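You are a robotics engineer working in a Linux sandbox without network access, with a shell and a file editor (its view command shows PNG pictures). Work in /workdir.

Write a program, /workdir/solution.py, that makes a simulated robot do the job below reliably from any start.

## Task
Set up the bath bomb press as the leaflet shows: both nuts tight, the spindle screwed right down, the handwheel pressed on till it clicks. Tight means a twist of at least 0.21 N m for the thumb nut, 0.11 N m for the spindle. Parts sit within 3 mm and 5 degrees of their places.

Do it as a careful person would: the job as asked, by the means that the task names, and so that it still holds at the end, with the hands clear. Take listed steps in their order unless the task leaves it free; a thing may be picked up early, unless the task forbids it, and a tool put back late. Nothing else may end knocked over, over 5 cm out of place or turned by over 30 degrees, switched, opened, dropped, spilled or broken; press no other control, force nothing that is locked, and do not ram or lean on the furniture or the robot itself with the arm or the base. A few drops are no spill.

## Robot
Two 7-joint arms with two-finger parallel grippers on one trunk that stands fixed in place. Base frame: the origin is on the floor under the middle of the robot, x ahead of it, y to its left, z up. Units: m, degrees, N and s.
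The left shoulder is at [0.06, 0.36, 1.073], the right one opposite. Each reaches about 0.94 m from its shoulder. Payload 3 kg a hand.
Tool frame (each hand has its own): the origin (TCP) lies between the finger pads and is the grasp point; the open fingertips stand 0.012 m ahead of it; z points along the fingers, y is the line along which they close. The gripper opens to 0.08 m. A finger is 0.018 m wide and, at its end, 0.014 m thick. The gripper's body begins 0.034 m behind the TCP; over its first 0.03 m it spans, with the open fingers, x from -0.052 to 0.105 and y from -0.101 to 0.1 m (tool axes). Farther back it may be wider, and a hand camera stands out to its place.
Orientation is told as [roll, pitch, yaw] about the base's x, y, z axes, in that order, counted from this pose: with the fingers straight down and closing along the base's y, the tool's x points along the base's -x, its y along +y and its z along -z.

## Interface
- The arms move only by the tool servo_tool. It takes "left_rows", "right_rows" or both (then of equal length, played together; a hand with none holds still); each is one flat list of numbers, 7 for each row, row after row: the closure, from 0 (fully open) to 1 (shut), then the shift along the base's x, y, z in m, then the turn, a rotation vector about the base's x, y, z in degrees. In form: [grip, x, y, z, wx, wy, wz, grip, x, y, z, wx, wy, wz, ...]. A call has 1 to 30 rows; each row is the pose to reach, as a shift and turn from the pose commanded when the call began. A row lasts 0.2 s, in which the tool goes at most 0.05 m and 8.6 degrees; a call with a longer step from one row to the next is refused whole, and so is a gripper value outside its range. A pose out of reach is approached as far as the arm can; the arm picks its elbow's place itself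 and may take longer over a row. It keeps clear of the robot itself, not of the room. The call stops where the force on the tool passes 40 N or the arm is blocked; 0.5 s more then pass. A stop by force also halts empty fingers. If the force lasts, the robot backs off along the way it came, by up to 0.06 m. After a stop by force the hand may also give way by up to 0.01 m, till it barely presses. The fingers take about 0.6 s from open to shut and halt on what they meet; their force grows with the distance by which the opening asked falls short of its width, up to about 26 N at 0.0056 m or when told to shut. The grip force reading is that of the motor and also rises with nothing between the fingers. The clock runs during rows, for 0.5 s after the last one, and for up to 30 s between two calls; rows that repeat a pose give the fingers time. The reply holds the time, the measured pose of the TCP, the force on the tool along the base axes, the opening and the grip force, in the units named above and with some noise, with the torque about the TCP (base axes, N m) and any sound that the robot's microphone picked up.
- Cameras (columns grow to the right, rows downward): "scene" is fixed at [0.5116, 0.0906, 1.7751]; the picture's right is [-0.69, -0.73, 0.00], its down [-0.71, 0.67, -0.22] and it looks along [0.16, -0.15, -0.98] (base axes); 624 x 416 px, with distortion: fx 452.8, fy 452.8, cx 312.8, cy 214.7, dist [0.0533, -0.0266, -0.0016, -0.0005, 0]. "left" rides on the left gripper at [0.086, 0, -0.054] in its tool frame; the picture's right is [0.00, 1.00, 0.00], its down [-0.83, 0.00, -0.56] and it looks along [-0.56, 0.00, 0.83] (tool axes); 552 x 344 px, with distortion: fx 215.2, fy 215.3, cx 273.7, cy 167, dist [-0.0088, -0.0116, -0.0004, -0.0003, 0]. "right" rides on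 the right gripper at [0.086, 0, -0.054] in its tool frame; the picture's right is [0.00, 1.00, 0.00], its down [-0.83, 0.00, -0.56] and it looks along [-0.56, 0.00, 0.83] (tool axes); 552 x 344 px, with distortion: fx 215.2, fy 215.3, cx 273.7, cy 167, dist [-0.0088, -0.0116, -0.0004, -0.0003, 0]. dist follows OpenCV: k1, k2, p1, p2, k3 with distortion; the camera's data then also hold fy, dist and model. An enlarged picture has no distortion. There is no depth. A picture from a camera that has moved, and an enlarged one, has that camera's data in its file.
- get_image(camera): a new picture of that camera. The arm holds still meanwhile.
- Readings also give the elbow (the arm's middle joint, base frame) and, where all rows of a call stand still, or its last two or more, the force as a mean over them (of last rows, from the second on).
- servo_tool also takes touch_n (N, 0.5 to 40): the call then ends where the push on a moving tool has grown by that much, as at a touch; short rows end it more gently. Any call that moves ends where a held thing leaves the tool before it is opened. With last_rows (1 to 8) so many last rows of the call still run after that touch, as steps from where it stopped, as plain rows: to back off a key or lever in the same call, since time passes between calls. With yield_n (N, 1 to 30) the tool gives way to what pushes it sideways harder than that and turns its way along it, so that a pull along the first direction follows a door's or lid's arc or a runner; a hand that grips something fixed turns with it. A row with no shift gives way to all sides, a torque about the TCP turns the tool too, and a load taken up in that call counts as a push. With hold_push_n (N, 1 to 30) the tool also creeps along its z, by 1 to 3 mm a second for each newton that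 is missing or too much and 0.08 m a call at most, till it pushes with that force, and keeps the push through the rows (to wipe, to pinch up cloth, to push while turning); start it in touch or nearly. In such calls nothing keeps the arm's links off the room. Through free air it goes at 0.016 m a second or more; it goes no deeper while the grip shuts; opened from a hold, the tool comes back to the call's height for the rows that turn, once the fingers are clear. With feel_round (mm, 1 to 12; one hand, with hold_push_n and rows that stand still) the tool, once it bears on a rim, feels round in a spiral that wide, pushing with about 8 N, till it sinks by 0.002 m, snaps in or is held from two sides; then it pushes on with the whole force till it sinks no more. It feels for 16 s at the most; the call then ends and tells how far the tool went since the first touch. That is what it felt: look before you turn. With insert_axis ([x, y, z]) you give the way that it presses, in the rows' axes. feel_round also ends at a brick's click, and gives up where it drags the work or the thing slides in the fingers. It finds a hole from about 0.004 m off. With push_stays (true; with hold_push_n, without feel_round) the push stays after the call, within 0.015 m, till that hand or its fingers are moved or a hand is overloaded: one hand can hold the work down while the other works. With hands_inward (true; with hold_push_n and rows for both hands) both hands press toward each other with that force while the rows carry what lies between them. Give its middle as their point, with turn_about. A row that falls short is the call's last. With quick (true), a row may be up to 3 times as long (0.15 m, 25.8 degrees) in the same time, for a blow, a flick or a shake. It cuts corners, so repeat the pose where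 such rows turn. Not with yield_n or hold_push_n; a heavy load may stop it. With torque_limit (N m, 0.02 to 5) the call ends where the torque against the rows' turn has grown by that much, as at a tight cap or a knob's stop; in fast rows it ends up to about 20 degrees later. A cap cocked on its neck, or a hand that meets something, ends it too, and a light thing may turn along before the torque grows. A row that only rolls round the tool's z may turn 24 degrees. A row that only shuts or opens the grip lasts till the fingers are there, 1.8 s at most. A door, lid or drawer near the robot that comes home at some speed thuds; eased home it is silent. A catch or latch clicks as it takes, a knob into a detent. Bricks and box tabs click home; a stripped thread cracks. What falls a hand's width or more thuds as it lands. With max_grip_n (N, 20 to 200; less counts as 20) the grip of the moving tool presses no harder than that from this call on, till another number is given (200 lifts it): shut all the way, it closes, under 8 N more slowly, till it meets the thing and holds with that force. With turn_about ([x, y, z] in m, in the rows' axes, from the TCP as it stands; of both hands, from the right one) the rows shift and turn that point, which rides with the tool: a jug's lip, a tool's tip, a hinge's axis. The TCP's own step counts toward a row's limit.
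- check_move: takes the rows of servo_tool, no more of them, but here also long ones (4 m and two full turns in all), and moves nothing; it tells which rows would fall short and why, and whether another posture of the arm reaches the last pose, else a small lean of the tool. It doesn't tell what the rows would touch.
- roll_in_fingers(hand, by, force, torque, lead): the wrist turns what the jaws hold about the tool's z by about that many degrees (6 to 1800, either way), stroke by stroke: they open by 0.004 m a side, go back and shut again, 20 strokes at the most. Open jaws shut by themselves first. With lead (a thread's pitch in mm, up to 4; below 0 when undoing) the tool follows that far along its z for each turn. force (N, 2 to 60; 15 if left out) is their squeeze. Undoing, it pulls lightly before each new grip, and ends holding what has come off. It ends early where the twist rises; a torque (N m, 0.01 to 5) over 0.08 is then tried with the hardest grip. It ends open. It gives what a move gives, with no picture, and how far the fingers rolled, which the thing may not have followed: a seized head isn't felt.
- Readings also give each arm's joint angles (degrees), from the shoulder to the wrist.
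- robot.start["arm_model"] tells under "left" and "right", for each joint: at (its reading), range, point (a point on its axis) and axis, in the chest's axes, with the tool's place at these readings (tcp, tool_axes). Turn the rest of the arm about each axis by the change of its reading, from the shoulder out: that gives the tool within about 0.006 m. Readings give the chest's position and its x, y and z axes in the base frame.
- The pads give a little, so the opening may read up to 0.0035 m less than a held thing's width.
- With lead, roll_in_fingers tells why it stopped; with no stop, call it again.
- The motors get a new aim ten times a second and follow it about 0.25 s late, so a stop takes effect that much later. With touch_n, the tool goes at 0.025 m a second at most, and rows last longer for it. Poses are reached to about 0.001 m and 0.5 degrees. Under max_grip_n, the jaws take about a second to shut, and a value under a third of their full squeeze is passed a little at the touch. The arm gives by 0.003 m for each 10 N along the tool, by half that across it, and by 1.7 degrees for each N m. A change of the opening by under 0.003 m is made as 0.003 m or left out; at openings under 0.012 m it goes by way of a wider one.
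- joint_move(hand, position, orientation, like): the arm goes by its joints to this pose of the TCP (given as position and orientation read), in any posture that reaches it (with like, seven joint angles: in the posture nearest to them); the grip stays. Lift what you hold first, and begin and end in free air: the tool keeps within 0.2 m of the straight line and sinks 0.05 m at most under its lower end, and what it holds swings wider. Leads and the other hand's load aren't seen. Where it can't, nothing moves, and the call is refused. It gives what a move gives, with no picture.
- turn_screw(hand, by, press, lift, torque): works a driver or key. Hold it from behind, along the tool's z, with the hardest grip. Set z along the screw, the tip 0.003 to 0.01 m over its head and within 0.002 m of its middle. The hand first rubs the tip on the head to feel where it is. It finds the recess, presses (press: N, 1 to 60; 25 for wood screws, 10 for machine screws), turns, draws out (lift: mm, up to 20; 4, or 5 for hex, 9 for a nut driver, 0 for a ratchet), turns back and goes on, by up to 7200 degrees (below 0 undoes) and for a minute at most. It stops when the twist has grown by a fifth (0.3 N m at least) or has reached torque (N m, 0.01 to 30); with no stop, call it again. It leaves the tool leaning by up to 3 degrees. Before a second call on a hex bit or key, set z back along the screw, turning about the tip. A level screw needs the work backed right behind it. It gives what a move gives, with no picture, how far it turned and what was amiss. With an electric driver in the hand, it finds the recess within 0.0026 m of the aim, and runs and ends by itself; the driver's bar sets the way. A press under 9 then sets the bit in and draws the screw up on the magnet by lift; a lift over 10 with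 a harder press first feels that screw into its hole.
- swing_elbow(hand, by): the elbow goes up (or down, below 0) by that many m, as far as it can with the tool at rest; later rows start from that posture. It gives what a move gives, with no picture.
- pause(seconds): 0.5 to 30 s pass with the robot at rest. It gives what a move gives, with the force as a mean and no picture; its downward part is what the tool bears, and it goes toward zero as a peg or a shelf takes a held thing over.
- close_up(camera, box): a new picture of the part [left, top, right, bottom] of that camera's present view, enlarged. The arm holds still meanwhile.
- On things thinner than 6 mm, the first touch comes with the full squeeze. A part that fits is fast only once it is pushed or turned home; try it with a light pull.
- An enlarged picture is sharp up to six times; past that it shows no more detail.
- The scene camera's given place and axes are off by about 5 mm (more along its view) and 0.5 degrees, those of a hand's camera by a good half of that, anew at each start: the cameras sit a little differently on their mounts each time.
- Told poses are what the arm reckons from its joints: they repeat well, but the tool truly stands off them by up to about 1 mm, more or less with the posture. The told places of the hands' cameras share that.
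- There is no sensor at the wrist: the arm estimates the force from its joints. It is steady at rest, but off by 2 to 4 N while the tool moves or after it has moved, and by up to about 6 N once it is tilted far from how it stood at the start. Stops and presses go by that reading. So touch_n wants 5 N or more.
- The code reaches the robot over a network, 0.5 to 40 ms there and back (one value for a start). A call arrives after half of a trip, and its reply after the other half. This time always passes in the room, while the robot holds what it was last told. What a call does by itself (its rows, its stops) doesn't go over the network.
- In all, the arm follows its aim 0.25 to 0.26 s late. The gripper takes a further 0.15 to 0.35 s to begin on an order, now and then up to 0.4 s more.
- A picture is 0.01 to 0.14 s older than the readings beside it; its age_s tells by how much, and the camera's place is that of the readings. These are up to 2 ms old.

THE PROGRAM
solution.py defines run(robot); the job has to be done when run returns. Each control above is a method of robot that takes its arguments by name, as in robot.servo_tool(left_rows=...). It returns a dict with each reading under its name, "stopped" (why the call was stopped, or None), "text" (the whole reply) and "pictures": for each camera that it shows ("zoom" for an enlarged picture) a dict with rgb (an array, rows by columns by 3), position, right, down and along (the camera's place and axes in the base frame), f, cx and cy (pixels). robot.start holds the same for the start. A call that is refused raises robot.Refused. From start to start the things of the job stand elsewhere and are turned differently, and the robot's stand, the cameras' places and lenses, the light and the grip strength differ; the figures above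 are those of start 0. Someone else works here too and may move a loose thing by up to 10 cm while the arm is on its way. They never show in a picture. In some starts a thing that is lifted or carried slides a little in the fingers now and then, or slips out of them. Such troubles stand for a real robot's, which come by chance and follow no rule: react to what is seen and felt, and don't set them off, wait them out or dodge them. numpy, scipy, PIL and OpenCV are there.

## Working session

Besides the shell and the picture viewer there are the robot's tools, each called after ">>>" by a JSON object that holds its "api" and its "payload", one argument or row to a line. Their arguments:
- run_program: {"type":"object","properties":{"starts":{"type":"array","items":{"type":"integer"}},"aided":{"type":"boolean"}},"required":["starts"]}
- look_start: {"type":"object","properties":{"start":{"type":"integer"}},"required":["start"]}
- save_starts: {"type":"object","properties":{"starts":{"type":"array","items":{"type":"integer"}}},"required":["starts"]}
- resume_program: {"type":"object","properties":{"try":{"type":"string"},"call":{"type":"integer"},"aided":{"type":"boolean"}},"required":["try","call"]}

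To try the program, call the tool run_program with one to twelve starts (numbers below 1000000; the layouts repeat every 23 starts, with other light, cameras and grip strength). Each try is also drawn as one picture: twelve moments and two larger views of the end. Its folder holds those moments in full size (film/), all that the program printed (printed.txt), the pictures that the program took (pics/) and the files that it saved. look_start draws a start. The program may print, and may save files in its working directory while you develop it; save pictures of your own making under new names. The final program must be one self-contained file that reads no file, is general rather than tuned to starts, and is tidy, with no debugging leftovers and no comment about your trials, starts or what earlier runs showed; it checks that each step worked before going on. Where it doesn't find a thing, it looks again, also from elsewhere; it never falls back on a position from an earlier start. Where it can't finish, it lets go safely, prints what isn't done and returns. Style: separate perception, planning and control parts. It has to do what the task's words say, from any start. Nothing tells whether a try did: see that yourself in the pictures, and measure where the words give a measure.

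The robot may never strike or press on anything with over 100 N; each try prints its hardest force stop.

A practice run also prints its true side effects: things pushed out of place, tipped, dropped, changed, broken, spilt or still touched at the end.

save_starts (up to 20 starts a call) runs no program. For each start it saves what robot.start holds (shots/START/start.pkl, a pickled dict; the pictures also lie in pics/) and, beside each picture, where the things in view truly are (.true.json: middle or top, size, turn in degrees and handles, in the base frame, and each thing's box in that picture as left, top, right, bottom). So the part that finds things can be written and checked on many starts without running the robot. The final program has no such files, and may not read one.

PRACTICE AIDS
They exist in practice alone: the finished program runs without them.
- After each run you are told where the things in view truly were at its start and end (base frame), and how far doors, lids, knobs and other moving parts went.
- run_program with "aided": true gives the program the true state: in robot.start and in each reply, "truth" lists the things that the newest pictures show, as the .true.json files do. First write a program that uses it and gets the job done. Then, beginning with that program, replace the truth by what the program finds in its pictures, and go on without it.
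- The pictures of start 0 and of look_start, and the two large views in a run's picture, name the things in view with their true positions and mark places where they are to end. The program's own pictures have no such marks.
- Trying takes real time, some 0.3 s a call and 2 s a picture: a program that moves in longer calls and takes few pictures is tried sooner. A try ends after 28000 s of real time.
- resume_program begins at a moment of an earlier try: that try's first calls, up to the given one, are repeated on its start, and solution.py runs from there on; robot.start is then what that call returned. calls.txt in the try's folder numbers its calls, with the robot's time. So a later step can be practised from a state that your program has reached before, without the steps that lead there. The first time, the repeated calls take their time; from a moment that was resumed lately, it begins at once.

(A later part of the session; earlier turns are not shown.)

```bash
cd /workdir && cat src/p4_planning.py src/p5_control.py
```

```text
# ======================================================================================
# Planning
# ======================================================================================

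SIDES = {'left': 1, 'right': -1}
SHOULDERS = {hand: np.array([0.06, 0.36 * side, 1.073]) for hand, side in SIDES.items()}
UPPER_ARM, FOREARM, FOREARM_CRANK, WRIST_OFFSET, HAND_LENGTH, ARM_RADIUS = 0.3266, 0.3928, 12.1, 0.088, 0.207, 0.06
DOWN = np.diag([-1.0, 1, -1, 1])
CAMERA_PLACE = np.array([0.086, 0, -0.054])
FULL_OPENING = 0.08
APPROACH = 0.04
HOOK_HEIGHT, HOOK_OPENING = 0.028, 0.018
FINGER_POINTS = np.vstack([solid.skin(4 * MM)[0] for solid in FINGER.solids])
PALM_POINTS = np.vstack([solid.skin(8 * MM)[0] for solid in PALM.solids])

# Where a thing may be pinched: place along x and z and width (mm), skew (degrees), and a cost.
PINCHES = {
    CUP: [(0, 22, 51, 0, 0)],
    SLEEVE: [(0, 46, 59, 0, 0)],
    PLUNGER: [(0, 60, 22, 0, 0), (0, 20, 51, 0, 0.5)],
    CROSSBAR: [(0, 11, 30, 0, 0), (-25, 11, 30, 0, 1), (25, 11, 30, 0, 1)],
    NUT: [(0, 13.5, 29.2, 0, 0)],
    SPINDLE: [(0, 44, 27.6, 0, 0), (0, 25, 11, 0, 0.3), (0, 16, 11, 0, 0.6), (0, 7, 11, 0, 1.2), (0, 32, 64, 90, 1),
              *((0, height, width, side * skew, cost) for side in (-1, 1)
                for height, width, skew, cost in ((44, 31.5, 22, 1), (18, 17.5, 20, 1.2), (7, 20, 28, 2)))],
    WHEEL: [(0, 21, 53.6, 0, 0)],
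    HOLDER: [(0, 42, 27, 0, 0)],
}
FINGER_GAPS = ((5, 0), (2.5, 1.2))
EXTRA_MOVE_COST = 2.5

Posture = namedtuple('Posture', 'reach bend roll spine')
Grasps = namedtuple('Grasps', 'grips widths openings costs')
Move = namedtuple('Move', 'cost hand pick width opening target final')


def upright(point, yaw):
    """The tool pointing straight down."""
    return shift(point) @ about(Z, yaw) @ DOWN


def nearer_hand(point):
    return min(SIDES, key=lambda hand: length(point - SHOULDERS[hand]))


def posture(hand, tools):
    """The arm with its elbow up: shoulder to wrist, the last two joints, and points inside it."""
    ahead = axis_of(tools)
    joint = origin(tools) - HAND_LENGTH * ahead
    forearm = joint - SHOULDERS[hand]
    for _ in range(6):
        out = unit(forearm - dot(forearm, ahead)[..., None] * ahead)
        wrist = joint - WRIST_OFFSET * out
        reach, along = length(wrist - SHOULDERS[hand]), unit(wrist - SHOULDERS[hand])
        dip = np.arccos(np.clip((FOREARM ** 2 + reach ** 2 - UPPER_ARM ** 2) / (2 * FOREARM * reach), -1, 1))
        dip = (dip + np.radians(FOREARM_CRANK))[..., None]
        forearm = np.cos(dip) * along - np.sin(dip) * unit(Z - along * along[..., 2:])
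    front = -axis_of(tools, 0)
    roll = -SIDES[hand] * np.degrees(np.arctan2(dot(np.cross(out, front), ahead), dot(out, front)))
    bulge = wrist - 0.07 * SIDES[hand] * np.cross(out, ahead)
    spine = np.stack([joint, wrist, bulge, wrist - 0.1 * forearm, bulge - 0.1 * forearm, wrist - 0.2 * forearm], -2)
    return Posture(reach, angle_between(forearm, ahead), (roll + 225) % 360 - 225, spine)


def reachable(arm, slack=0.0):
    return (arm.reach < 0.70 + 0.012 * slack) & (arm.bend > 24 - 6 * slack) & (np.abs(arm.roll + 45) < 148 + 12 * slack)


def finger_points(opening):
    return np.vstack([to_world(finger.pose, FINGER_POINTS) for finger in fingers(np.eye(4), opening)])


def nearest(points, things, cap):
    """For each set of points, its distance from the nearest of the things, up to a cap."""
    flat = points.reshape(-1, 3)
    columns = np.ascontiguousarray(flat.T)
    least, most = columns.min(1), columns.max(1)
    distances = np.full(len(flat), float(cap))
    for thing in things:
        for solid in thing.shape.solids:
            corners = to_world(thing.pose, solid.corners)
            low, high = corners.min(0) - cap, corners.max(0) + cap
            if (low < most).all() and (high > least).all():
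                close = np.flatnonzero(((columns > low[:, None]) & (columns < high[:, None])).all(0))
                distances[close] = np.minimum(distances[close], solid.distance(to_local(thing.pose, flat[close])))
    return distances.reshape(points.shape[:-1]).min(-1)


def room(hand, tools, opening, things, cap, held=None):
    """How far the hand stays from the ground, and how far from everything else."""
    boards = [thing for thing in things if thing.shape is BOARD]
    rest = [thing for thing in things if thing.shape is not BOARD]
    tips = finger_points(opening)
    if held is not None:
        tips = np.vstack([tips, to_world(held.pose, held.shape.skin)])
    ground, beside = [], []
    for batch in np.array_split(tools, len(tools) // 40 + 1):
        parts = ((to_world(batch, tips), 0), (to_world(batch, PALM_POINTS), 3 * MM),
                 (posture(hand, batch).spine, ARM_RADIUS + 0.01))
        ground.append(np.min([np.minimum(points[..., 2].min(-1) - TABLE, nearest(points, boards, cap + margin)) - margin
                              for points, margin in parts], 0))
        beside.append(np.min([nearest(points, rest, cap + margin) - margin for points, margin in parts], 0))
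    return np.concatenate(ground), np.concatenate(beside)


def blend(hand, start, end, shares):
    """Poses on the way between two others, with the wrist rolling within its range."""
    shares = np.asarray(shares)[:, None]
    ahead = unit(axis_of(start) + shares * (axis_of(end) - axis_of(start)))
    tools = turn(swing(axis_of(start), ahead)) @ start
    tools[:, :3, 3] = origin(start) + shares * (origin(end) - origin(start))
    first, last = posture(hand, np.array([start, end])).roll
    return tools @ about(Z, SIDES[hand] * (posture(hand, tools).roll - first - shares[:, 0] * (last - first)))


def leg(hand, start, end, step=0.035, degrees=7):
    """Poses from just after the start to the end, at most a step apart."""
    count = max(1, int(np.ceil(length(origin(end) - origin(start)) / step)))
    while True:
        tools = blend(hand, start, end, np.arange(count + 1) / count)
        if count > 200 or max(length(turn_between(a, b)) for a, b in zip(tools, tools[1:])) <= degrees:
            return tools[1:]
        count += 1 + count // 5


def at_height(pose, height):
    return shift(max(0, height - origin(pose)[2]) * Z) @ pose


def parking(hand):
    return upright(np.array([0.45, 0.42 * SIDES[hand], 1.1]), 0)


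def route(hand, start, end, opening, things, held=None):
    """The corners of a clear path that goes up, across and down; None if there is none."""
    middle = (origin(start) + origin(end)) / 2 - SHOULDERS[hand]
    rest = upright(SHOULDERS[hand] * (1, 1, 0) + 0.6 * toward(heading(middle)), heading(middle))
    for detour in ([], [rest]):
        for height in np.arange(min(origin(start)[2], origin(end)[2]), 1.16, 0.03):
            corners = [at_height(pose, height) for pose in (start, *detour, end)]
            tools = np.concatenate([leg(hand, a, b, 0.02) for a, b in zip(corners, corners[1:])])
            if reachable(posture(hand, tools), slack=1).all() and np.min(room(hand, tools, opening, things, 0.02, held)) > 0.018:
                return [*corners, end]
    return None


def viewpoints(hand, thing, things, distance, start, count):
    """Tool poses from which the camera sees the thing well, from different sides."""
    yaw, lean, slant, away = grid(np.arange(0, 360, 15), (0, 20), (25, 38), distance * np.array([1, 1.3, 1.7, 2.2])).T
    sights = np.sin(np.radians(lean + slant))[:, None] * toward(yaw) - np.cos(np.radians(lean + slant))[:, None] * Z
    eyes = thing.centre - away[:, None] * sights
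    tools = shift(eyes) @ about(Z, yaw) @ about(Y, -lean) @ DOWN @ shift(-CAMERA_PLACE)
    arm = posture(hand, tools)
    usable = reachable(arm)
    usable[usable] = np.min(room(hand, tools[usable], FULL_OPENING, things, 0.025), 0) > 0.022
    points = to_world(thing.pose, thing.shape.skin[::max(1, len(thing.shape.skin) // 40)])
    others = [other for other in things if other is not thing and other.shape is not BOARD]
    scores = np.full(len(tools), -np.inf)
    for k in np.flatnonzero(usable):
        scores[k] = -2 * np.mean(np.any([np.zeros(len(points)), *(other.hides(points, eyes[k]) for other in others)], 0))
    scores -= 0.6 * away / distance + 0.01 * lean + 0.003 * np.abs(arm.roll - posture(hand, start).roll) - 0.004 * slant
    chosen = []
    while len(chosen) < count and np.isfinite(scores.max()):
        best = scores.argmax()
        chosen.append(tools[best])
        scores -= 2 * np.maximum(0, 1 - angle_between(sights, sights[best]) / 55)
    chosen.sort(key=lambda tool: posture(hand, tool).roll)
    return min(chosen, chosen[::-1], key=lambda tools: sum(length(turn_between(start, tool)) for tool in tools[:1]))


def spins(shape):
    """The turns about its axis after which a shape is held and fitted just the same."""
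    return about(Z, np.arange(0, 360, {CROSSBAR: 180, SPINDLE: 5}.get(shape, 7.5)))


@functools.cache
def grasps(shape):
    """The kinds of grasp on a shape, as tool poses in its frame."""
    kinds = []
    for along, height, width, skew, cost in PINCHES[shape]:
        shut, apart = finger_points((width + 2) * MM), finger_points((width + 8) * MM)
        way_in = np.vstack([apart - back * Z for back in np.arange(0, APPROACH, 0.012)] + [PALM_POINTS + 3 * MM * Z])
        for pitch, back in grid(np.arange(-172.5, 181, 7.5), (0, 3, 6, 9)):
            if skew and abs(abs(pitch) - 90) > 45:
                continue
            grip = shift(MM * np.array([along, 0, height])) @ about(X, skew) @ about(Y, pitch) @ DOWN @ shift(-back * MM * Z)
            if shape.distance(to_world(grip, shut)).min() > -0.5 * MM and shape.distance(to_world(grip, way_in)).min() > 2 * MM:
                kinds += [(grip, width * MM, (width + 2 * gap) * MM, cost + (back / 11) ** 3 + risk) for gap, risk in FINGER_GAPS]
    return Grasps(*map(np.array, zip(*kinds)))


class Site:
    """The cost of each grasp and spin for one hand on a thing at one pose.

    Costs start out hopeful, and the costly test for room is made only on request.
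    """

    def __init__(self, hand, shape, pose, things, kinds):
        self.hand, self.things, self.openings = hand, things, kinds.openings
        self.tools = (pose @ spins(shape)) @ kinds.grips[:, None]
        lean, cant = angle_between(axis_of(self.tools), -Z), np.abs(angle_between(axis_of(self.tools, 1), Z) - 90)
        self.costs = (lean / 45) ** 2 + (cant / 25) ** 2 + kinds.costs[:, None] / 2
        sane = (lean < 62) & (cant < 30)
        arm = posture(hand, self.tools[sane])
        strain = 0.3 * np.maximum(0, (arm.reach - 0.66) / 0.04) ** 2 + 0.15 * ((arm.roll + 20) / 120) ** 2
        self.costs[sane] += np.where(reachable(arm), strain, np.where(reachable(arm, slack=0.75), strain + 1.5, np.inf))
        self.costs[~sane] = np.inf
        self.tested = ~np.isfinite(self.costs)

    def test(self, kinds):
        """Tests the best spins of these kinds; tells whether the first kind's was settled before."""
        best = self.costs[kinds].argmin(1)
        settled = self.tested[kinds[0], best[0]]
        fresh = ~self.tested[kinds, best]
        for opening in np.unique(self.openings[kinds[fresh]]):
            chosen = tuple(np.array([kinds, best])[:, fresh & (self.openings[kinds] == opening)])
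            self.tested[chosen] = True
            for back in (0, APPROACH / 2, APPROACH):
                tools = self.tools[chosen] @ shift(-back * Z)
                ground, beside = room(self.hand, tools, opening, self.things, 0.012)
                tightness = 2 * (1 - beside / 0.012) ** 2 + 0.5 * np.maximum(0, 1 - ground / 0.004)
                self.costs[chosen] += np.where((ground > 1.5 * MM) & (beside > 1.5 * MM), 0 if back else tightness, np.inf)
                chosen = tuple(np.array(chosen)[:, np.isfinite(self.costs[chosen])])
                if not len(chosen[0]):
                    break
        return settled

    def tool(self, kind):
        return self.tools[kind, self.costs[kind].argmin()]


def cheapest(sites, limit=12):
    """The cost and kind of the best grasp that works at all of these sites."""
    while True:
        totals = sum(site.costs.min(1) for site in sites)
        kinds = np.argsort(totals)[:24]
        kinds = kinds[totals[kinds] < limit]
        if not len(kinds):
            return np.inf, None
        if all([site.test(kinds) for site in sites]):
            return totals[kinds[0]], kinds[0]


def squared_up(thing):
    """The thing's pose; if it is round, spun so that its y axis lies level."""
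    axis = axis_of(thing.pose)
    if thing.shape is CROSSBAR:
        return thing.pose
    return shift(origin(thing.pose)) @ about(Z, heading(axis)) @ about(Y, angle_between(axis, Z))


def resting_poses(shape, things):
    """Poses at which a part may be put down, in the open on a board, to take it afresh."""
    boards = [thing for thing in things if thing.shape is BOARD]
    rest = [thing for thing in things if thing.shape is not BOARD]
    offsets = grid(np.arange(-0.07, 0.071, 0.01), np.arange(-0.07, 0.071, 0.01), [0.01])
    spots = np.vstack([np.zeros((0, 3)), *(to_world(board.pose, offsets) for board in boards)])
    free = nearest(spots[:, None] + 0.01 * Z, rest, 0.1)
    spots, free = spots[free > shape.radius + 0.01], free[free > shape.radius + 0.01]
    if not len(spots):
        return []
    far = {hand: np.maximum(length((spots - SHOULDERS[hand])[:, :2]), 0.66) for hand in SIDES}
    chosen = {np.argmax(free - distance) for distance in (*far.values(), np.maximum(*far.values()))}
    lying = about(Z, np.arange(0, 360, 45)) @ about(Y, 90)
    ways = {CROSSBAR: about(Z, np.arange(0, 180, 45)), SPINDLE: lying, NUT: [np.eye(4)], WHEEL: [np.eye(4)]}
    return [shift(spots[k]) @ pose for pose in grounded(shape, np.array(ways.get(shape, [np.eye(4), *lying]))) for k in chosen]


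def plan_move(part, goal, things):
    """The next move that brings a part toward its goal, directly or by way of rests; or None."""
    kinds = grasps(part.shape)
    others = [thing for thing in things if thing is not part]

    def sites(pose):
        return {hand: Site(hand, part.shape, pose, others, kinds) for hand in SIDES}

    def link(first, second, limit):
        return min((cheapest([first[hand], second[hand]], limit) + (hand,) for hand in SIDES), key=lambda option: option[0])

    picks = sites(squared_up(part))
    best, move, stops = 16, None, []
    for target in (goal, *resting_poses(part.shape, others)):
        standing = axis_of(target)[2] > 0.9
        toll = 0 if target is goal else EXTRA_MOVE_COST * (1 if standing or part.shape is SPINDLE else 2)
        if stops and best < toll + 1:
            break
        ends = sites(target)
        onward = min((toll + rest + link(ends, stop, best - toll - rest)[0] for stop, rest in stops), default=0)
        if standing and len(stops) < 2 and np.isfinite(onward):
            stops.append((ends, onward))
        cost, kind, hand = link(picks, ends, best - onward)
        if kind is not None:
            best = cost + onward
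            move = Move(cost, hand, picks[hand].tool(kind), kinds.widths[kind], kinds.openings[kind], target, target is goal)
    return move


def plan_placing(hand, held, opening, target, things):
    """The tool pose that brings a held part to its target, as it now sits in the fingers; or None."""
    kinds = Grasps(np.linalg.inv(held.pose)[None], None, np.array([opening]), np.zeros(1))
    site = Site(hand, held.shape, target, things, kinds)
    return None if cheapest([site])[1] is None else site.tool(0)


def can_slide(thing, slide, things, edge, inset):
    """Whether a board or the stand slides this far without touching anything or nearing the table's edge."""
    plate = to_world(thing.pose, thing.shape.solids[0].skin(0.012)[0])
    plate = plate[plate[:, 2] < TABLE + 2 * MM] + 6 * MM * Z
    needed = min(8 * MM, nearest(plate, things, 0.01) - MM)
    return (to_local(edge.pose, plate + slide)[:, 0].min() >= min(inset, to_local(edge.pose, plate)[:, 0].min())
            and nearest(plate + slide, things, 0.01) > needed
            and nearest(plate + np.outer(spaced(0, 1, 0.05), slide)[:, None], things, 0.01).min() > needed)


def stand_slide(stand, things, edge, hand):
    """The least slide that lets this hand work straight down on both posts, and either hand fill the ring."""
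    slides = grid(np.arange(-0.2, 0.021, 0.005), np.arange(-0.2, 0.201, 0.005), [0])
    ring = origin(stand.pose) + slides
    posts = ring[:, None] + np.outer(POSTS, MM * axis_of(stand.pose, 0))
    excess = np.maximum(length((posts - SHOULDERS[hand])[..., :2]).max(1) - 0.765,
                        np.max([length((ring - shoulder)[:, :2]) for shoulder in SHOULDERS.values()], 0) - 0.78)
    others = [thing for thing in things if thing is not stand]
    slides = slides[np.argsort(length(slides) + 10 * np.maximum(excess, 0))]
    return next((slide for slide in slides if can_slide(stand, slide, others, edge, 0.012)), np.zeros(3))


def board_slide(board, things, edge):
    """The longest slide toward the robot that the board has room for."""
    others = [thing for thing in things if thing.shape in (BOARD, STAND) and thing is not board]
    slides = grid(np.arange(-0.08, 0, 0.005), (0, -0.01, 0.01, -0.02, 0.02, -0.03, 0.03), [0])
    return next((slide for slide in slides if can_slide(board, slide, others, edge, -0.03)), np.zeros(3))


def plan_drag(handle, slide, things, moving):
    """The hand and tool pose that drag the board by its holder, or the stand by its ring; or None."""
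    if handle.shape is STAND:
        grips = shift((HOOK_HEIGHT + 0.015) * Z) @ about(Y, [0, -7.5, 7.5]) @ DOWN
        kinds, obstacles = Grasps(grips, None, np.full(3, HOOK_OPENING), np.zeros(3)), things
    else:
        kinds, obstacles = grasps(HOLDER), [thing for thing in things if thing is not handle]
    hand = nearer_hand(origin(handle.pose))
    site = Site(hand, handle.shape, handle.pose, obstacles, kinds)
    while (kind := cheapest([site])[1]) is not None:
        way = shift(np.outer(np.linspace(0.1, 1, 10), slide)) @ site.tool(kind)
        beside = room(hand, way, kinds.openings[kind], [thing for thing in things if thing not in moving], 0.01)[1]
        if reachable(posture(hand, way), slack=0.75).all() and beside.min() > 3 * MM:
            return hand, site.tool(kind), kinds.openings[kind]
        site.costs[kind, site.costs[kind].argmin()] = np.inf
    return None


def plan_overhead(point, opening, things, hands):
    """The first of these hands that reaches a point straight from above, with its tool pose; or None."""
    for hand in hands:
        tools = upright(point, heading(point - SHOULDERS[hand]) + SIDES[hand] * np.array([0, -30, 30, -60, 60, -90]))
        for tool in tools[reachable(posture(hand, tools), slack=0.75)]:
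            if np.min(room(hand, tool[None], opening, things, 0.01)) > 2 * MM:
                return hand, tool
    return None


def aligned(part, goal):
    """The goal, spun as near as may be to how the part is turned now."""
    if part.shape is CROSSBAR:
        return min(goal @ spins(CROSSBAR), key=lambda pose: length(turn_between(part.pose, pose)))
    pose = turn(swing(axis_of(part.pose), axis_of(goal))) @ part.pose
    return shift(origin(goal) - origin(pose)) @ pose


def misfit(part, goal):
    """How far a part is from its goal: sideways, upward, and in angle."""
    offset = origin(part.pose) - origin(goal)
    return length(offset[:2]), offset[2], length(turn_between(part.pose, aligned(part, goal)))

# ======================================================================================
# Control
# ======================================================================================

ROWS_PER_CALL = 24
TOUCH = 9


class Trouble(Exception):
    """Something went otherwise than planned; the step has to be looked at afresh."""


class Arm:
    """One arm with its gripper and camera. held is the part in its fingers, in the tool frame."""

    def __init__(self, robot, hand):
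        self.robot, self.hand, self.camera = robot, hand, Camera()
        self.closure, self.held, self.held_width, self.heard = 0.0, None, 0.0, ''
        self.read(robot.start)
        picture = robot.start['pictures'][hand]
        self.lens = View(picture, Camera(), self.tool, self.opening)
        self.mount = relative(self.tool, self.lens.told)

    def read(self, reply):
        self.tool = shift(reply[f'{self.hand}_position'])
        self.tool[:3, :3] = Rotation.from_euler('xyz', reply[f'{self.hand}_orientation'], degrees=True).as_matrix() @ DOWN[:3, :3]
        self.opening = reply[f'{self.hand}_opening']
        self.heard += str(reply.get('heard') or '')
        return reply

    @property
    def part(self):
        """The held part in the base frame."""
        return Thing(self.held.shape, self.tool @ self.held.pose)

    def play(self, tools, **options):
        """Runs through these tool poses; tells why the robot stopped, if it did."""
        for first in range(0, len(tools), ROWS_PER_CALL):
            rows = [float(value) for tool in tools[first:first + ROWS_PER_CALL]
                    for value in (self.closure, *(origin(tool) - origin(self.tool)), *turn_between(self.tool, tool))]
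            stopped = self.read(self.robot.servo_tool(**{f'{self.hand}_rows': rows}, **options))['stopped']
            if self.held and self.opening < self.held_width - max(4 * MM, 0.3 * self.held_width):
                raise Trouble(f'the {self.held.shape.name} slipped out of the fingers')
            if stopped:
                return stopped
        return None

    def follow(self, tools, **options):
        """Runs through poses where nothing should be in the way."""
        stopped = self.play(tools, **options)
        if stopped:
            raise Trouble(f'the {self.hand} arm stopped: {stopped}')
        if length(origin(tools[-1]) - origin(self.tool)) > 8 * MM:
            raise Trouble(f'the {self.hand} arm fell short of its aim')

    def creep(self, goal, touch=TOUCH):
        """Goes slowly toward a pose; tells whether it touched something."""
        return bool(self.play(leg(self.hand, self.tool, goal, 4 * MM, 2), touch_n=touch))

    def settle(self, goal):
        """Goes to a pose close by, and corrects what it misses."""
        for _ in range(3):
            if length(origin(goal) - origin(self.tool)) < 0.25 * MM and length(turn_between(self.tool, goal)) < 0.3:
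                return
            self.follow(leg(self.hand, self.tool, goal, 6 * MM, 3))

    def nudge(self, vector, step=0.01):
        self.follow(leg(self.hand, self.tool, shift(vector) @ self.tool, step))

    def travel(self, goal, things):
        """Goes up, across and down to a pose, feeling its way where the room gets tight."""
        corners = route(self.hand, self.tool, goal, self.opening, things, self.held)
        if corners is None:
            raise Trouble(f'there is no clear path for the {self.hand} arm')
        start = self.tool
        self.follow(np.concatenate([leg(self.hand, a, b) for a, b in zip([start, *corners], corners[:-1])]))
        if length(turn_between(start, goal)) > 30:
            self.read(self.robot.swing_elbow(hand=self.hand, by=0.3))
        if length(origin(goal) - origin(self.tool)) > 2 * MM:
            descent = leg(self.hand, self.tool, goal, 0.015)
            clear = np.cumprod(np.min(room(self.hand, descent, self.opening, things, 0.02, self.held), 0) > 0.015).sum()
            if clear:
                self.follow(descent[:clear])
            if clear < len(descent) and self.creep(goal):
                raise Trouble(f'the {self.hand} hand met something on its way down')

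    def set_opening(self, opening):
        self.closure = float(np.clip(1 - opening / FULL_OPENING, 0, 1))
        if abs(opening - self.opening) > MM:
            self.play([self.tool] * 3)

    def take(self, part, width):
        self.set_opening(0)
        if not 0.55 * width - MM < self.opening < width + 5 * MM:
            raise Trouble(f'the fingers missed the {part.shape.name}')
        self.held, self.held_width = Thing(part.shape, relative(self.tool, part.pose)), self.opening

    def release(self, opening):
        self.held = None
        self.set_opening(opening)

    def push_down(self, force, **options):
        self.play([self.tool] * 15, hold_push_n=force, insert_axis=[0, 0, -1], **options)

    def screw(self, degrees, lead, torque):
        """Turns what lies between the fingers; tells whether it met the torque, and how far it went."""
        reply = self.read(self.robot.roll_in_fingers(hand=self.hand, by=degrees, force=15, torque=torque, lead=lead))
        self.closure = float(np.clip(1 - self.opening / FULL_OPENING, 0, 1))
        return 'torque' in (reply['stopped'] or ''), abs(reply.get('fingers rolled') or 0)

    def look(self, point=None, radius=1.0):
        """An enlarged picture of the room round a point, or of all that the camera sees."""
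        size = np.array(self.lens.rgb.shape[1::-1], float)
        self.lens.told = self.tool @ self.mount
        middle, half = size / 2, size / 2 - 1
        if point is not None:
            middle = self.lens.project(point)[0]
            half = half * np.clip(radius * self.lens.scale(point) / half[1], 0.18, 1)
        middle = np.clip(middle, half, size - half)
        box = [int(value) for value in (*(middle - half), *(middle + half))]
        picture = self.robot.close_up(camera=self.hand, box=box)['pictures']['zoom']
        return View(picture, self.camera, self.tool, self.opening)
```

```bash
cd /workdir && cat src/p6_task.py dev/harness.py
```

```text
# ======================================================================================
# The job
# ======================================================================================

# Heights are those of the part's underside over the table: where it meets its guide,
# where it comes to rest when let go, and where it ends up.
Step = namedtuple('Step', 'name shape guide along entry rest seat lead torque', defaults=(None, None))
STEPS = [
    Step('cup in the ring', CUP, STAND, 0, 20, 14, 14),
    Step('sleeve over the cup', SLEEVE, CUP, 0, 46, 20, 20),
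    Step('plunger in the sleeve', PLUNGER, SLEEVE, 0, 77, 46, 46),
    Step('crossbar on the posts', CROSSBAR, STAND, 0, 165, 135, 135),
    Step('first thumb nut tight', NUT, STAND, POSTS[0], 165, 154.5, 147, 1.25, 0.42),
    Step('second thumb nut tight', NUT, STAND, POSTS[1], 165, 154.5, 147, 1.25, 0.42),
    Step('spindle screwed down', SPINDLE, CROSSBAR, 0, 152, 130, 120, 1.75, 0.28),
    Step('handwheel pressed on', WHEEL, SPINDLE, 0, 184, 174, 173),
]
SCREW_GRIPS = {NUT: 0.0155, SPINDLE: 0.051}
ATTEMPTS = 6
AWKWARD = 3.5


class Job:
    def __init__(self, robot):
        self.robot, self.scene = robot, Scene()
        self.arms = {hand: Arm(robot, hand) for hand in SIDES}
        self.last_seen = {}
        self.board_slide = None

    # ---- Moving and looking ----

    def park(self, arm):
        if length(origin(arm.tool) - origin(parking(arm.hand))) > 0.02:
            arm.travel(parking(arm.hand), self.scene.things)

    def use(self, hand):
        """This arm, once the other is out of its way."""
        for arm in self.arms.values():
            if arm.hand != hand:
                self.park(arm)
        return self.arms[hand]

    def views_of(self, thing, distance=0.17, count=2, margin=0.025, hand=None):
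        """Pictures of a thing from different sides, with the hand that is at work if it is near enough."""
        far = {name: length(thing.centre - SHOULDERS[name]) + 0.08 * (origin(arm.tool)[0] < 0.46) for name, arm in self.arms.items()}
        arm = self.use(hand or min(far, key=far.get))
        arm.set_opening(max(arm.opening, 0.06))
        views = []
        for tool in viewpoints(arm.hand, thing, self.scene.things, distance, arm.tool, count):
            arm.travel(tool, self.scene.things)
            views.append(arm.look(thing.centre, thing.shape.radius + margin))
        return views

    def overview(self, spot):
        return self.views_of(Thing(BOARD, shift([spot[0], spot[1], TABLE])), distance=0.36, count=3, margin=0.02)

    # ---- Finding things ----

    def survey(self):
        """Finds the stand, the boards and the parts, and calibrates both cameras on them."""
        scene = self.scene = Scene()
        views = []
        for hand, side in SIDES.items():
            arm = self.use(hand)
            arm.set_opening(FULL_OPENING)
            own = []
            for x, y, yaw in ((0.53, 0.25, 0), (0.64, 0.38, -12), (0.66, 0.10, 0)):
                arm.travel(upright(np.array([x, side * y, 1.12]), side * yaw), [])
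                own.append(arm.look())
            arm.camera.balance(own)
            views += own
        stand = scene.stand = scene.add(find(STAND, views, scene.things) or self.search(STAND))
        boards = [board for board in (scene.add(find(BOARD, views, scene.things)) for _ in range(2)) if board]
        scene.add(find(LEAFLET, views, scene.things, (0.9, 1.25, -0.45, 0.45)))
        scene.edge = find_table_edge([view.without(scene.things) for view in views],
                                     min(thing.centre[0] for thing in (stand, *boards)) - 0.1)
        close, overviews = [], {}
        for hand in reversed(SIDES):
            close += self.views_of(stand, distance=0.2, count=4, margin=0, hand=hand)
            overviews.update({board: self.overview(board.centre) for board in boards if nearer_hand(board.centre) == hand})
        cameras = [arm.camera for arm in self.arms.values()]
        refine([stand], close, scene.things, FLAT, (6, 4, 3, 2, 1.5, 1, 0.7, 0.7), cameras=cameras)
        for board in boards:
            refit(board, overviews[board], scene.things, FLAT, 8 * MM, (0, 90))
        scene.things += find_fixtures(boards, sum(overviews.values(), [])) if boards else []
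        for shape in (CUP, PLUNGER, CROSSBAR, NUT, NUT, WHEEL, SLEEVE, SPINDLE):
            with_rails = shape not in (CUP, SLEEVE, PLUNGER)
            for board in sorted(boards, key=lambda board: any(rider.shape is RAILS for rider in scene.riders(board)) != with_rails):
                if scene.add(find(shape, overviews[board], scene.things, around(board.centre, 0.24))):
                    break

    def search(self, shape):
        """Looks for a thing where it was last seen, and then all over the table."""
        spots = list(grid((0.66, 0.86), (0, 0.25, -0.25, 0.5, -0.5), [TABLE]))
        if shape in self.last_seen:
            last = self.last_seen[shape]
            spots = [last, *sorted(spots, key=lambda spot: length(spot - last))]
        for spot in spots:
            views = self.overview(spot)
            thing = views and find(shape, views, self.scene.things, around(spot, 0.2))
            if thing and (shape is STAND or self.inspect(self.scene.add(thing))):
                return thing
        raise Trouble(f'the {shape.name} is nowhere to be seen')

    def inspect(self, part):
        """Measures a loose part from close by and returns the views; forgets it if it is gone."""
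        views = self.views_of(part)
        found = views and find(part.shape, views, self.scene.others(part), around(part.centre, 0.04), part.pose)
        if not found:
            self.lose(part)
            return None
        part.pose, part.views = found.pose, views
        return views

    def lose(self, part):
        self.last_seen[part.shape] = part.centre
        self.scene.forget(part)

    def locate(self, shape):
        """A loose part of this shape, freshly measured; of two, the one that lies more in the open."""
        def openness(part):
            return nearest(part.centre[None], self.scene.others(part), 0.05)

        for part in sorted(self.scene.loose(shape), key=openness, reverse=True)[:1]:
            if self.inspect(part):
                return part
        return self.search(shape)

    def find_stand(self):
        """Measures the stand again, wherever it went, along with what is fitted to it."""
        scene, stand = self.scene, self.scene.stand
        before = stand.pose
        if not refit(stand, self.views_of(stand, distance=0.22, margin=0), scene.things, FLAT, 8 * MM):
            views = self.overview(stand.centre)
            found = find(STAND, views, [thing for thing in scene.others(stand) if thing not in scene.fitted])
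            if not found:
                raise Trouble('the stand is not where it was')
            stand.pose = min(found.pose @ about(Z, [0, 180]), key=lambda pose: length(turn_between(before, pose)))
        scene.carry(scene.fitted, stand.pose @ np.linalg.inv(before))

    # ---- Making room ----

    def drag(self, handle, slide, moving):
        """Slides the stand by a hook in its ring, or a board by its holder."""
        plan = plan_drag(handle, slide, self.scene.things, moving)
        if plan is None:
            return False
        hand, tool, opening = plan
        arm, hooked = self.use(hand), handle.shape is STAND
        arm.set_opening(0 if hooked else opening)
        arm.travel(tool @ shift(-0.03 * Z), self.scene.things)
        if not refit(handle, [arm.look(origin(tool), 0.07)], self.scene.things, GUIDE):
            raise Trouble(f'the {handle.shape.name} is not where it was')
        if arm.creep(tool) or hooked and not arm.creep(shift(-0.021 * Z) @ tool):
            raise Trouble(f'the fingers missed the {handle.shape.name}')
        if hooked:
            arm.nudge(1.5 * MM * Z)
        arm.set_opening(HOOK_OPENING if hooked else 0)
        start = arm.tool
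        arm.play(leg(hand, start, shift(slide) @ start, 5 * MM))
        self.scene.carry(moving, shift((origin(arm.tool) - origin(start)) * (1, 1, 0)))
        arm.set_opening(0 if hooked else opening)
        arm.nudge(-APPROACH * axis_of(arm.tool))
        return True

    def bring_stand_near(self):
        """Screwing needs the hand straight over the work, so the stand has to be within that reach."""
        scene = self.scene
        hand = nearer_hand(np.mean([thing.centre for thing in scene.loose(NUT) + scene.loose(SPINDLE) or [scene.stand]], 0))
        for tolerance in (0.004, 0.012, 0.012):
            slide = stand_slide(scene.stand, scene.things, scene.edge, hand)
            if length(slide) < tolerance or not self.drag(scene.stand, slide, [scene.stand]):
                return
            self.find_stand()

    def slide_board(self, slide=None):
        """Slides the board with the holder, by default toward the robot; tells whether it moved."""
        scene = self.scene
        for holder in scene.loose(HOLDER):
            board = min(scene.loose(BOARD), key=lambda board: length(board.centre - holder.centre))
            slide = board_slide(board, scene.things, scene.edge) if slide is None else slide
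            if length(slide) > 0.01 and self.drag(holder, slide, [board, *scene.riders(board)]):
                before = board.pose
                if refit(board, self.overview(board.centre), scene.things, FLAT, 8 * MM):
                    scene.carry([holder, *scene.loose(RAILS)], board.pose @ np.linalg.inv(before))
                self.board_slide = slide
                return True
        return False

    # ---- Handling parts ----

    def goal(self, step, height, guide=None):
        """The pose on the press, at a height in mm, that a step's part is to take."""
        guide = guide or self.scene.stand
        point = to_world(guide.pose, step.along * MM * X)
        return shift([point[0], point[1], TABLE + height * MM]) @ about(Z, heading(axis_of(self.scene.stand.pose, 0)))

    def pick(self, part, move):
        """Grasps a part and lifts it clear, after a last look from just above it."""
        arm, before = self.use(move.hand), part.pose
        arm.set_opening(move.opening)
        arm.travel(move.pick @ shift(-APPROACH * Z), self.scene.things)
        view = arm.look(part.centre, part.shape.radius + 0.02)
        refine([part], [*part.views, view], self.scene.things, LOOSE, (1.5, 1, 0.7))
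        if not convincing(match(part, [view], self.scene.things, 1.5)):
            raise Trouble(f'the {part.shape.name} has been moved')
        tool = part.pose @ relative(before, move.pick)
        if arm.creep(tool) and length(origin(tool) - origin(arm.tool)) > 3 * MM:
            raise Trouble(f'the fingers met something beside the {part.shape.name}')
        arm.take(part, move.width)
        self.lose(part)
        arm.nudge(0.05 * Z)
        self.measure_grip(arm)
        return arm

    def measure_grip(self, arm):
        """Sees how the part sits in the fingers; returns the picture."""
        view = arm.look(arm.part.centre - 0.01 * Z, arm.held.shape.radius + 0.02)
        pose = gauge(arm.held, view, self.scene.things)
        if pose is not None:
            arm.held.pose = pose
        return view

    def let_go(self, arm, opening):
        """Opens the fingers and backs away; returns the part where it was left."""
        part = self.scene.add(arm.part)
        arm.release(opening)
        arm.nudge(-APPROACH * axis_of(arm.tool), 0.008)
        return part

    def put_down(self, arm, opening, targets):
        """Sets the held part down at the first of these resting poses that the hand can reach."""
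        for target in targets:
            tool = plan_placing(arm.hand, arm.held, opening, target, self.scene.things)
            if tool is not None:
                arm.travel(shift(0.025 * Z) @ tool, self.scene.things)
                break
        arm.creep(shift((TABLE - 0.01 - origin(arm.tool)[2]) * Z) @ arm.tool, touch=7)
        return self.let_go(arm, opening)

    def insert(self, arm, step, opening):
        """Lowers the held part onto its guide, steering by a picture that shows both."""
        things = self.scene.things
        guide = next(thing for thing in (self.scene.stand, *self.scene.fitted) if thing.shape is step.guide)
        tool = plan_placing(arm.hand, arm.held, opening, self.goal(step, step.rest, guide), things)
        if tool is None:
            raise Trouble(f'the {step.shape.name} cannot be fitted as it is held')
        arm.travel(shift((step.entry + 15 - step.rest) * MM * Z) @ tool, things)

        def aim(height):
            return aligned(arm.part, self.goal(step, height, seen)) @ np.linalg.inv(arm.held.pose)

        def depth():
            return step.entry - (origin(arm.part.pose)[2] - TABLE) / MM

        enough = step.entry - step.rest - 2.5
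        for _ in range(3):
            view = self.measure_grip(arm)
            seen, others = Thing(guide.shape, guide.pose), [arm.part, *self.scene.others(guide)]
            refine([seen], [view], others, GUIDE, (2, 1.5, 1, 0.7, 0.5))
            if not convincing(match(seen, [view], others)):
                raise Trouble('the press is not where it was')
            arm.settle(aim(step.entry + 5))
            arm.creep(aim(step.rest - 3), touch=8)
            if depth() < enough:
                arm.push_down(10, feel_round=3)
            if depth() > (min(enough, 4) if step.lead else enough):
                return self.let_go(arm, opening)
            arm.nudge((depth() + 15) * MM * Z, 5 * MM)
        raise Trouble(f'the {step.shape.name} would not go in')

    def bring(self, step):
        """Takes a step's part to its place on the press, by way of rests where need be."""
        for _ in range(5):
            part = self.locate(step.shape)
            move = plan_move(part, self.goal(step, step.rest), self.scene.things)
            if (move is None or move.cost > AWKWARD and not move.final) and self.board_slide is None and self.slide_board():
                continue
            if move is None:
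                raise Trouble(f'there is no way to take the {step.shape.name}')
            arm = self.pick(part, move)
            if move.final:
                return self.insert(arm, step, move.opening)
            self.put_down(arm, move.opening, [move.target, *resting_poses(step.shape, self.scene.things)])
        raise Trouble(f'the {step.shape.name} keeps landing badly')

    def sits(self, part, step, highest, slant):
        """Whether a part is seen on its guide, no higher than this (mm) and no more slanted."""
        if not refit(part, self.views_of(part), self.scene.things, LOOSE):
            return False
        aside, above, angle = misfit(part, self.goal(step, step.seat))
        return aside < 3.5 * MM and -3 * MM < above < (highest - step.seat) * MM and angle < slant

    def tighten(self, part, step):
        """Screws a part down till it stands still under the step's torque."""
        opening = PINCHES[step.shape][0][2] * MM + 0.012

        def grip_point():
            return origin(self.goal(step, (origin(part.pose)[2] - TABLE) / MM, seen)) + SCREW_GRIPS[step.shape] * Z

        seen = self.scene.stand
        plan = plan_overhead(grip_point(), opening, self.scene.others(part), sorted(SIDES, key=lambda hand: origin(self.arms[hand].tool)[0] < 0.46))
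        if plan is None:
            raise Trouble(f'no hand can stand over the {step.shape.name}')
        arm, tool = self.use(plan[0]), plan[1]
        arm.set_opening(opening)
        arm.travel(shift(0.025 * Z) @ tool, self.scene.things)
        for _ in range(10):
            refine([part], [arm.look(part.centre, part.shape.radius + 0.01)], self.scene.things, GUIDE * (0.3, 0.3, 10, 1, 1, 1), (2, 1.5, 1, 0.7))
            tool = shift(grip_point() - origin(tool)) @ tool
            if origin(arm.tool)[2] > origin(tool)[2] + 5 * MM and arm.creep(shift(MM * Z) @ tool):
                raise Trouble(f'the fingers met something beside the {step.shape.name}')
            arm.settle(tool)
            tight, turned = arm.screw(720, step.lead, step.torque)
            part.pose = shift(-turned / 360 * step.lead * MM * Z) @ part.pose
            if tight and turned < 45:
                arm.nudge(APPROACH * Z, 0.008)
                return
        raise Trouble(f'the {step.shape.name} does not get tight')

    def press_home(self, part):
        """Presses on the handwheel with shut fingers till it clicks."""
        top = origin(part.pose) + (WHEEL.solids[0].high + 0.0125) * Z
        plan = plan_overhead(top, 0, self.scene.others(part), sorted(SIDES, key=lambda hand: origin(self.arms[hand].tool)[0] < 0.46))
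        if plan is None:
            raise Trouble('no hand can stand over the handwheel')
        arm, tool = self.use(plan[0]), plan[1]
        arm.set_opening(0)
        arm.travel(shift(0.02 * Z) @ tool, self.scene.things)
        arm.creep(shift(-6 * MM * Z) @ tool)
        for force in (18, 26, 30):
            if not self.clicked():
                arm.push_down(force)
        arm.nudge(APPROACH * Z, 0.008)
        if not self.clicked():
            raise Trouble('the handwheel did not click')

    def clicked(self):
        return any(sound in arm.heard for arm in self.arms.values() for sound in ('snap', 'click'))

    # ---- The steps ----

    def carry_out(self, step):
        part = next((part for part in self.scene.loose(step.shape) if misfit(part, self.goal(step, step.rest))[0] < 5 * MM), None)
        if part is None or not self.sits(part, step, step.entry - 1, 12):
            for arm in self.arms.values():
                arm.heard = ''
            part = self.bring(step)
            if not self.sits(part, step, step.entry - 1, 12):
                raise Trouble(f'the {step.shape.name} is not on its guide')
        if step.lead:
            self.tighten(part, step)
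        elif step.shape is WHEEL:
            self.press_home(part)
        if step.rest != step.seat and not self.sits(part, step, step.seat + 2.5, 7):
            raise Trouble(f'the {step.shape.name} is not right down')
        self.scene.fitted.append(part)

    def recover(self):
        """Frees the hands after trouble, and sees where the press is now."""
        for arm in self.arms.values():
            arm.read(self.robot.pause(seconds=0.5))
            if arm.held and arm.opening < arm.held_width - max(4 * MM, 0.3 * arm.held_width):
                self.last_seen[arm.held.shape], arm.held = arm.part.centre, None
            if arm.held:
                arm.nudge(0.03 * Z)
                self.put_down(arm, min(arm.opening + 0.012, FULL_OPENING), resting_poses(arm.held.shape, self.scene.things))
            elif origin(arm.tool)[2] < 1.0:
                arm.nudge(-0.03 * axis_of(arm.tool))
        if self.scene.stand:
            self.find_stand()

    def attempt(self, action, *arguments):
        """Runs an action till it succeeds; tells whether it did."""
        for number in range(ATTEMPTS):
            try:
                if number:
                    self.recover()
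                action(*arguments)
                return True
            except (Trouble, self.robot.Refused) as trouble:
                print(f'Trouble: {trouble}.')
        return False

    def tidy_up(self):
        if any(arm.held for arm in self.arms.values()):
            self.recover()
        if self.board_slide is not None and self.slide_board(-self.board_slide):
            self.board_slide = None
        for arm in self.arms.values():
            self.park(arm)

    def run(self):
        remaining = list(STEPS)
        if self.attempt(self.survey) and self.attempt(self.bring_stand_near):
            while remaining and self.attempt(self.carry_out, remaining[0]):
                remaining.pop(0)
        self.attempt(self.tidy_up)
        print('Not done: ' + ', '.join(step.name for step in remaining) + '.' if remaining else 'The press is set up.')


def run(robot):
    Job(robot).run()


# ---- development harness ----
import time, pickle, traceback, builtins
np.set_printoptions(precision=4, suppress=True, linewidth=250)
_log = open('log.txt', 'w'); _T = {'t': 0, 'truth': [], 'r0': time.time(), 'calls': 0, 'job': None, 'n': 0}
def log(*a):
    builtins.print('%5.0f/%4.0f #%d' % (_T['t'], time.time() - _T['r0'], _T['calls']), *a, file=_log); _log.flush()
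def print(*a):
    log('PRINT', *a); builtins.print(*a)
class Spy:
    def __init__(s, r): s.r = r; s.start = r.start; s.Refused = r.Refused
    def __getattr__(s, n):
        def call(**k):
            _T['calls'] += 1
            r = getattr(s.r, n)(**k); _T['t'] = r.get('time', _T['t'])
            if r.get('pictures') and 'truth' in r: _T['truth'] = r['truth']
            extra = [l for l in r['text'].split('\n') if l and not l.startswith(('left', 'right', 'chest', 'time'))] if n != 'close_up' else []
            if extra and not (len(extra) == 1 and 'touch' in extra[0] and 'touch_n' in k and VERBOSE < 2): log('     .', n, {a: b for a, b in k.items() if 'rows' not in a}, ' | '.join(extra)[:260])
            return r
        return call
_NAMES = {'thumb nut': 'nut'}
def true_of(th):
    c = [t for t in _T['truth'] if t['name'].split()[-1] == _NAMES.get(th.shape.name, th.shape.name)]
    return min(c, key=lambda t: length(np.array(t['centre']) - th.centre)) if c else None
def tell(th):
    if th is None: return 'None'
    t = true_of(th); s = '%s %s t%.0f' % (th.shape.name, th.centre, angle_between(axis_of(th.pose), Z))
    return s + (' ERR %s t%.0f' % (((th.centre - t['centre']) * 1000).round(1), t['tilt']) if t else '')
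def wrap(owner, name, after):
    f = getattr(owner, name) if owner else globals()[name]
    def g(*a, **k):
        r = f(*a, **k); after(r, *a, **k); return r
    setattr(owner, name, g) if owner else globals().__setitem__(name, g)
_bf = [None]
_merit = merit
def merit(thing, found, views):
    v = _merit(thing, found, views); _bf.append((v, found)); return v
def lastfit():
    f = max(_bf[1:], key=lambda x: x[0])[1] if len(_bf) > 1 else None; del _bf[1:]
    return 'e%.2f c%.2f n%d' % f if f else ''
def overlay(tag, things, views, others):
    ims = []
    for v in views[:3]:
        im = v.rgb.copy()
        for t in things:
            s = t and v.sight(t, [o for o in (*others, *things) if o is not t and o], 0.8 * MM)
            if s:
                for u, w in zip(v.project(s.points)[0], s.strengths): cv2.circle(im, tuple((np.clip(u, -999, 999) * 16).round().astype(int).tolist()), 14, (0, 255, 0) if w > .5 else (255, 0, 0), -1, cv2.LINE_AA, 4)
        ims.append(cv2.resize(im, (552, 344)))
    _T['n'] += 1
    if ims: cv2.imwrite('o%03d_%s.jpg' % (_T['n'], tag.replace(' ', '')), np.hstack(ims)[..., ::-1])
    return 'o%d' % _T['n']
wrap(None, 'find', lambda r, shape, views, known, *a: log('   find', shape.name if r is None else '', tell(r), lastfit(), overlay('find' + shape.name, [r], views, known)))
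wrap(None, 'refit', lambda r, th, views, known, *a: log('   refit', r, tell(th), lastfit(), overlay('refit' + th.shape.name, [th], views, known)))
def _g(r, held, view, known):
    th = None if r is None else Thing(held.shape, view.tool @ r)
    log('   gauge', tell(th), lastfit(), r is not None and 'slid %s %s' % (((to_world(r, held.shape.centre) - held.centre) * 1000).round(1), swing(axis_of(held.pose), axis_of(r)).round(1)), overlay('gauge' + held.shape.name, [th], [view], known))
wrap(None, 'gauge', _g)
_refine = refine
def refine(things, views, others, spread, *a, **k):
    import sys
    before = things[0].centre; _refine(things, views, others, spread, *a, **k); who = sys._getframe(1).f_code.co_name
    if who != 'best_fit': log('   refine in', who, tell(things[0]), 'by', ((things[0].centre - before) * 1000).round(1), 'e%.2f c%.2f n%d' % match(things[0], views[-1:], others), overlay(who, things, views[::-1], others), [(c.mount * [1e3, 1e3, 1e3, 1, 1, 1]).round(2) for c in k.get('cameras', ())] or '')
wrap(None, 'plan_move', lambda m, part, *a: log('  plan', part.shape.name, m and '%s cost %.1f lean %.0f w%.0f/%.0f final %s' % (m.hand, m.cost, angle_between(axis_of(m.pick), -Z), m.width * 1e3, m.opening * 1e3, m.final)))
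wrap(None, 'stand_slide', lambda r, *a: log('  stand_slide', r))
wrap(None, 'find_table_edge', lambda r, *a: log('   edge', origin(r.pose), heading(axis_of(r.pose, 0))))
def _st(a): return 'p %s lean %.1f open %.4f' % (origin(a.tool), angle_between(axis_of(a.tool), -Z), a.opening) + (' bottom %.1f' % ((origin(a.part.pose)[2] - TABLE) * 1000) if a.held else '')
wrap(Arm, 'creep', lambda r, a, g, **k: (r or a.held) and log('    creep touched', r, _st(a), 'short', ((origin(g) - origin(a.tool)) * 1000).round(1)))
wrap(Arm, 'take', lambda r, a, *b: log('    take', _st(a)))
wrap(Arm, 'push_down', lambda r, a, *b, **k: log('    push', _st(a)))
wrap(Arm, 'screw', lambda r, a, *b: log('    screw', r, _st(a)))
wrap(Job, 'sits', lambda r, j, part, step, *a: log('  sits', r, np.array(misfit(part, j.goal(step, step.seat))) * [1e3, 1e3, 1]))
def _save(j, tag):
    st = dict(things=[(t.shape.name, t.pose, t in j.scene.fitted) for t in j.scene.things], edge=j.scene.edge.pose, slide=j.board_slide, calls=_T['calls'],
              cams={h: (a.camera.mount, a.camera.grey, a.closure) for h, a in j.arms.items()}, start={k: v for k, v in j.robot.start.items() if k != 'truth'})
    pickle.dump(st, open('state_%s.pkl' % tag, 'wb')); log('DONE', tag)
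wrap(Job, 'carry_out', lambda r, j, step: _save(j, str(STEPS.index(step) + 1)))
wrap(Job, 'survey', lambda r, j: _save(j, 's'))
wrap(Job, 'bring_stand_near', lambda r, j: _save(j, '0'))
def run(robot):
    spy = Spy(robot)
    try:
        if RESUME:
            st = pickle.load(open(RESUME, 'rb')); spy.start = st['start']; j = Job(spy); _T['calls'] = st['calls'] - 1
            r = spy.pause(seconds=0.5); shapes = {s.name: s for s in list(globals().values()) if isinstance(s, Shape)}
            for h, a in j.arms.items(): a.read(r); a.camera.mount, a.camera.grey, a.closure = st['cams'][h]
            for n, p, f in st['things']:
                t = j.scene.add(Thing(shapes[n], p))
                if f: j.scene.fitted.append(t)
            j.scene.stand = j.scene.loose(STAND)[0]; j.scene.edge = Thing(TABLE_EDGE, st['edge']); j.board_slide = st['slide']
            j.survey = lambda: None
            if not RESUME.endswith('_s.pkl'): j.bring_stand_near = lambda: None
            done = len(j.scene.fitted); co = j.carry_out
            j.carry_out = lambda step: STEPS.index(step) >= done and co(step)
        else: j = Job(spy)
        exec(EXTRA, globals(), locals())
        j.run()
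    except BaseException:
        log(traceback.format_exc())
```

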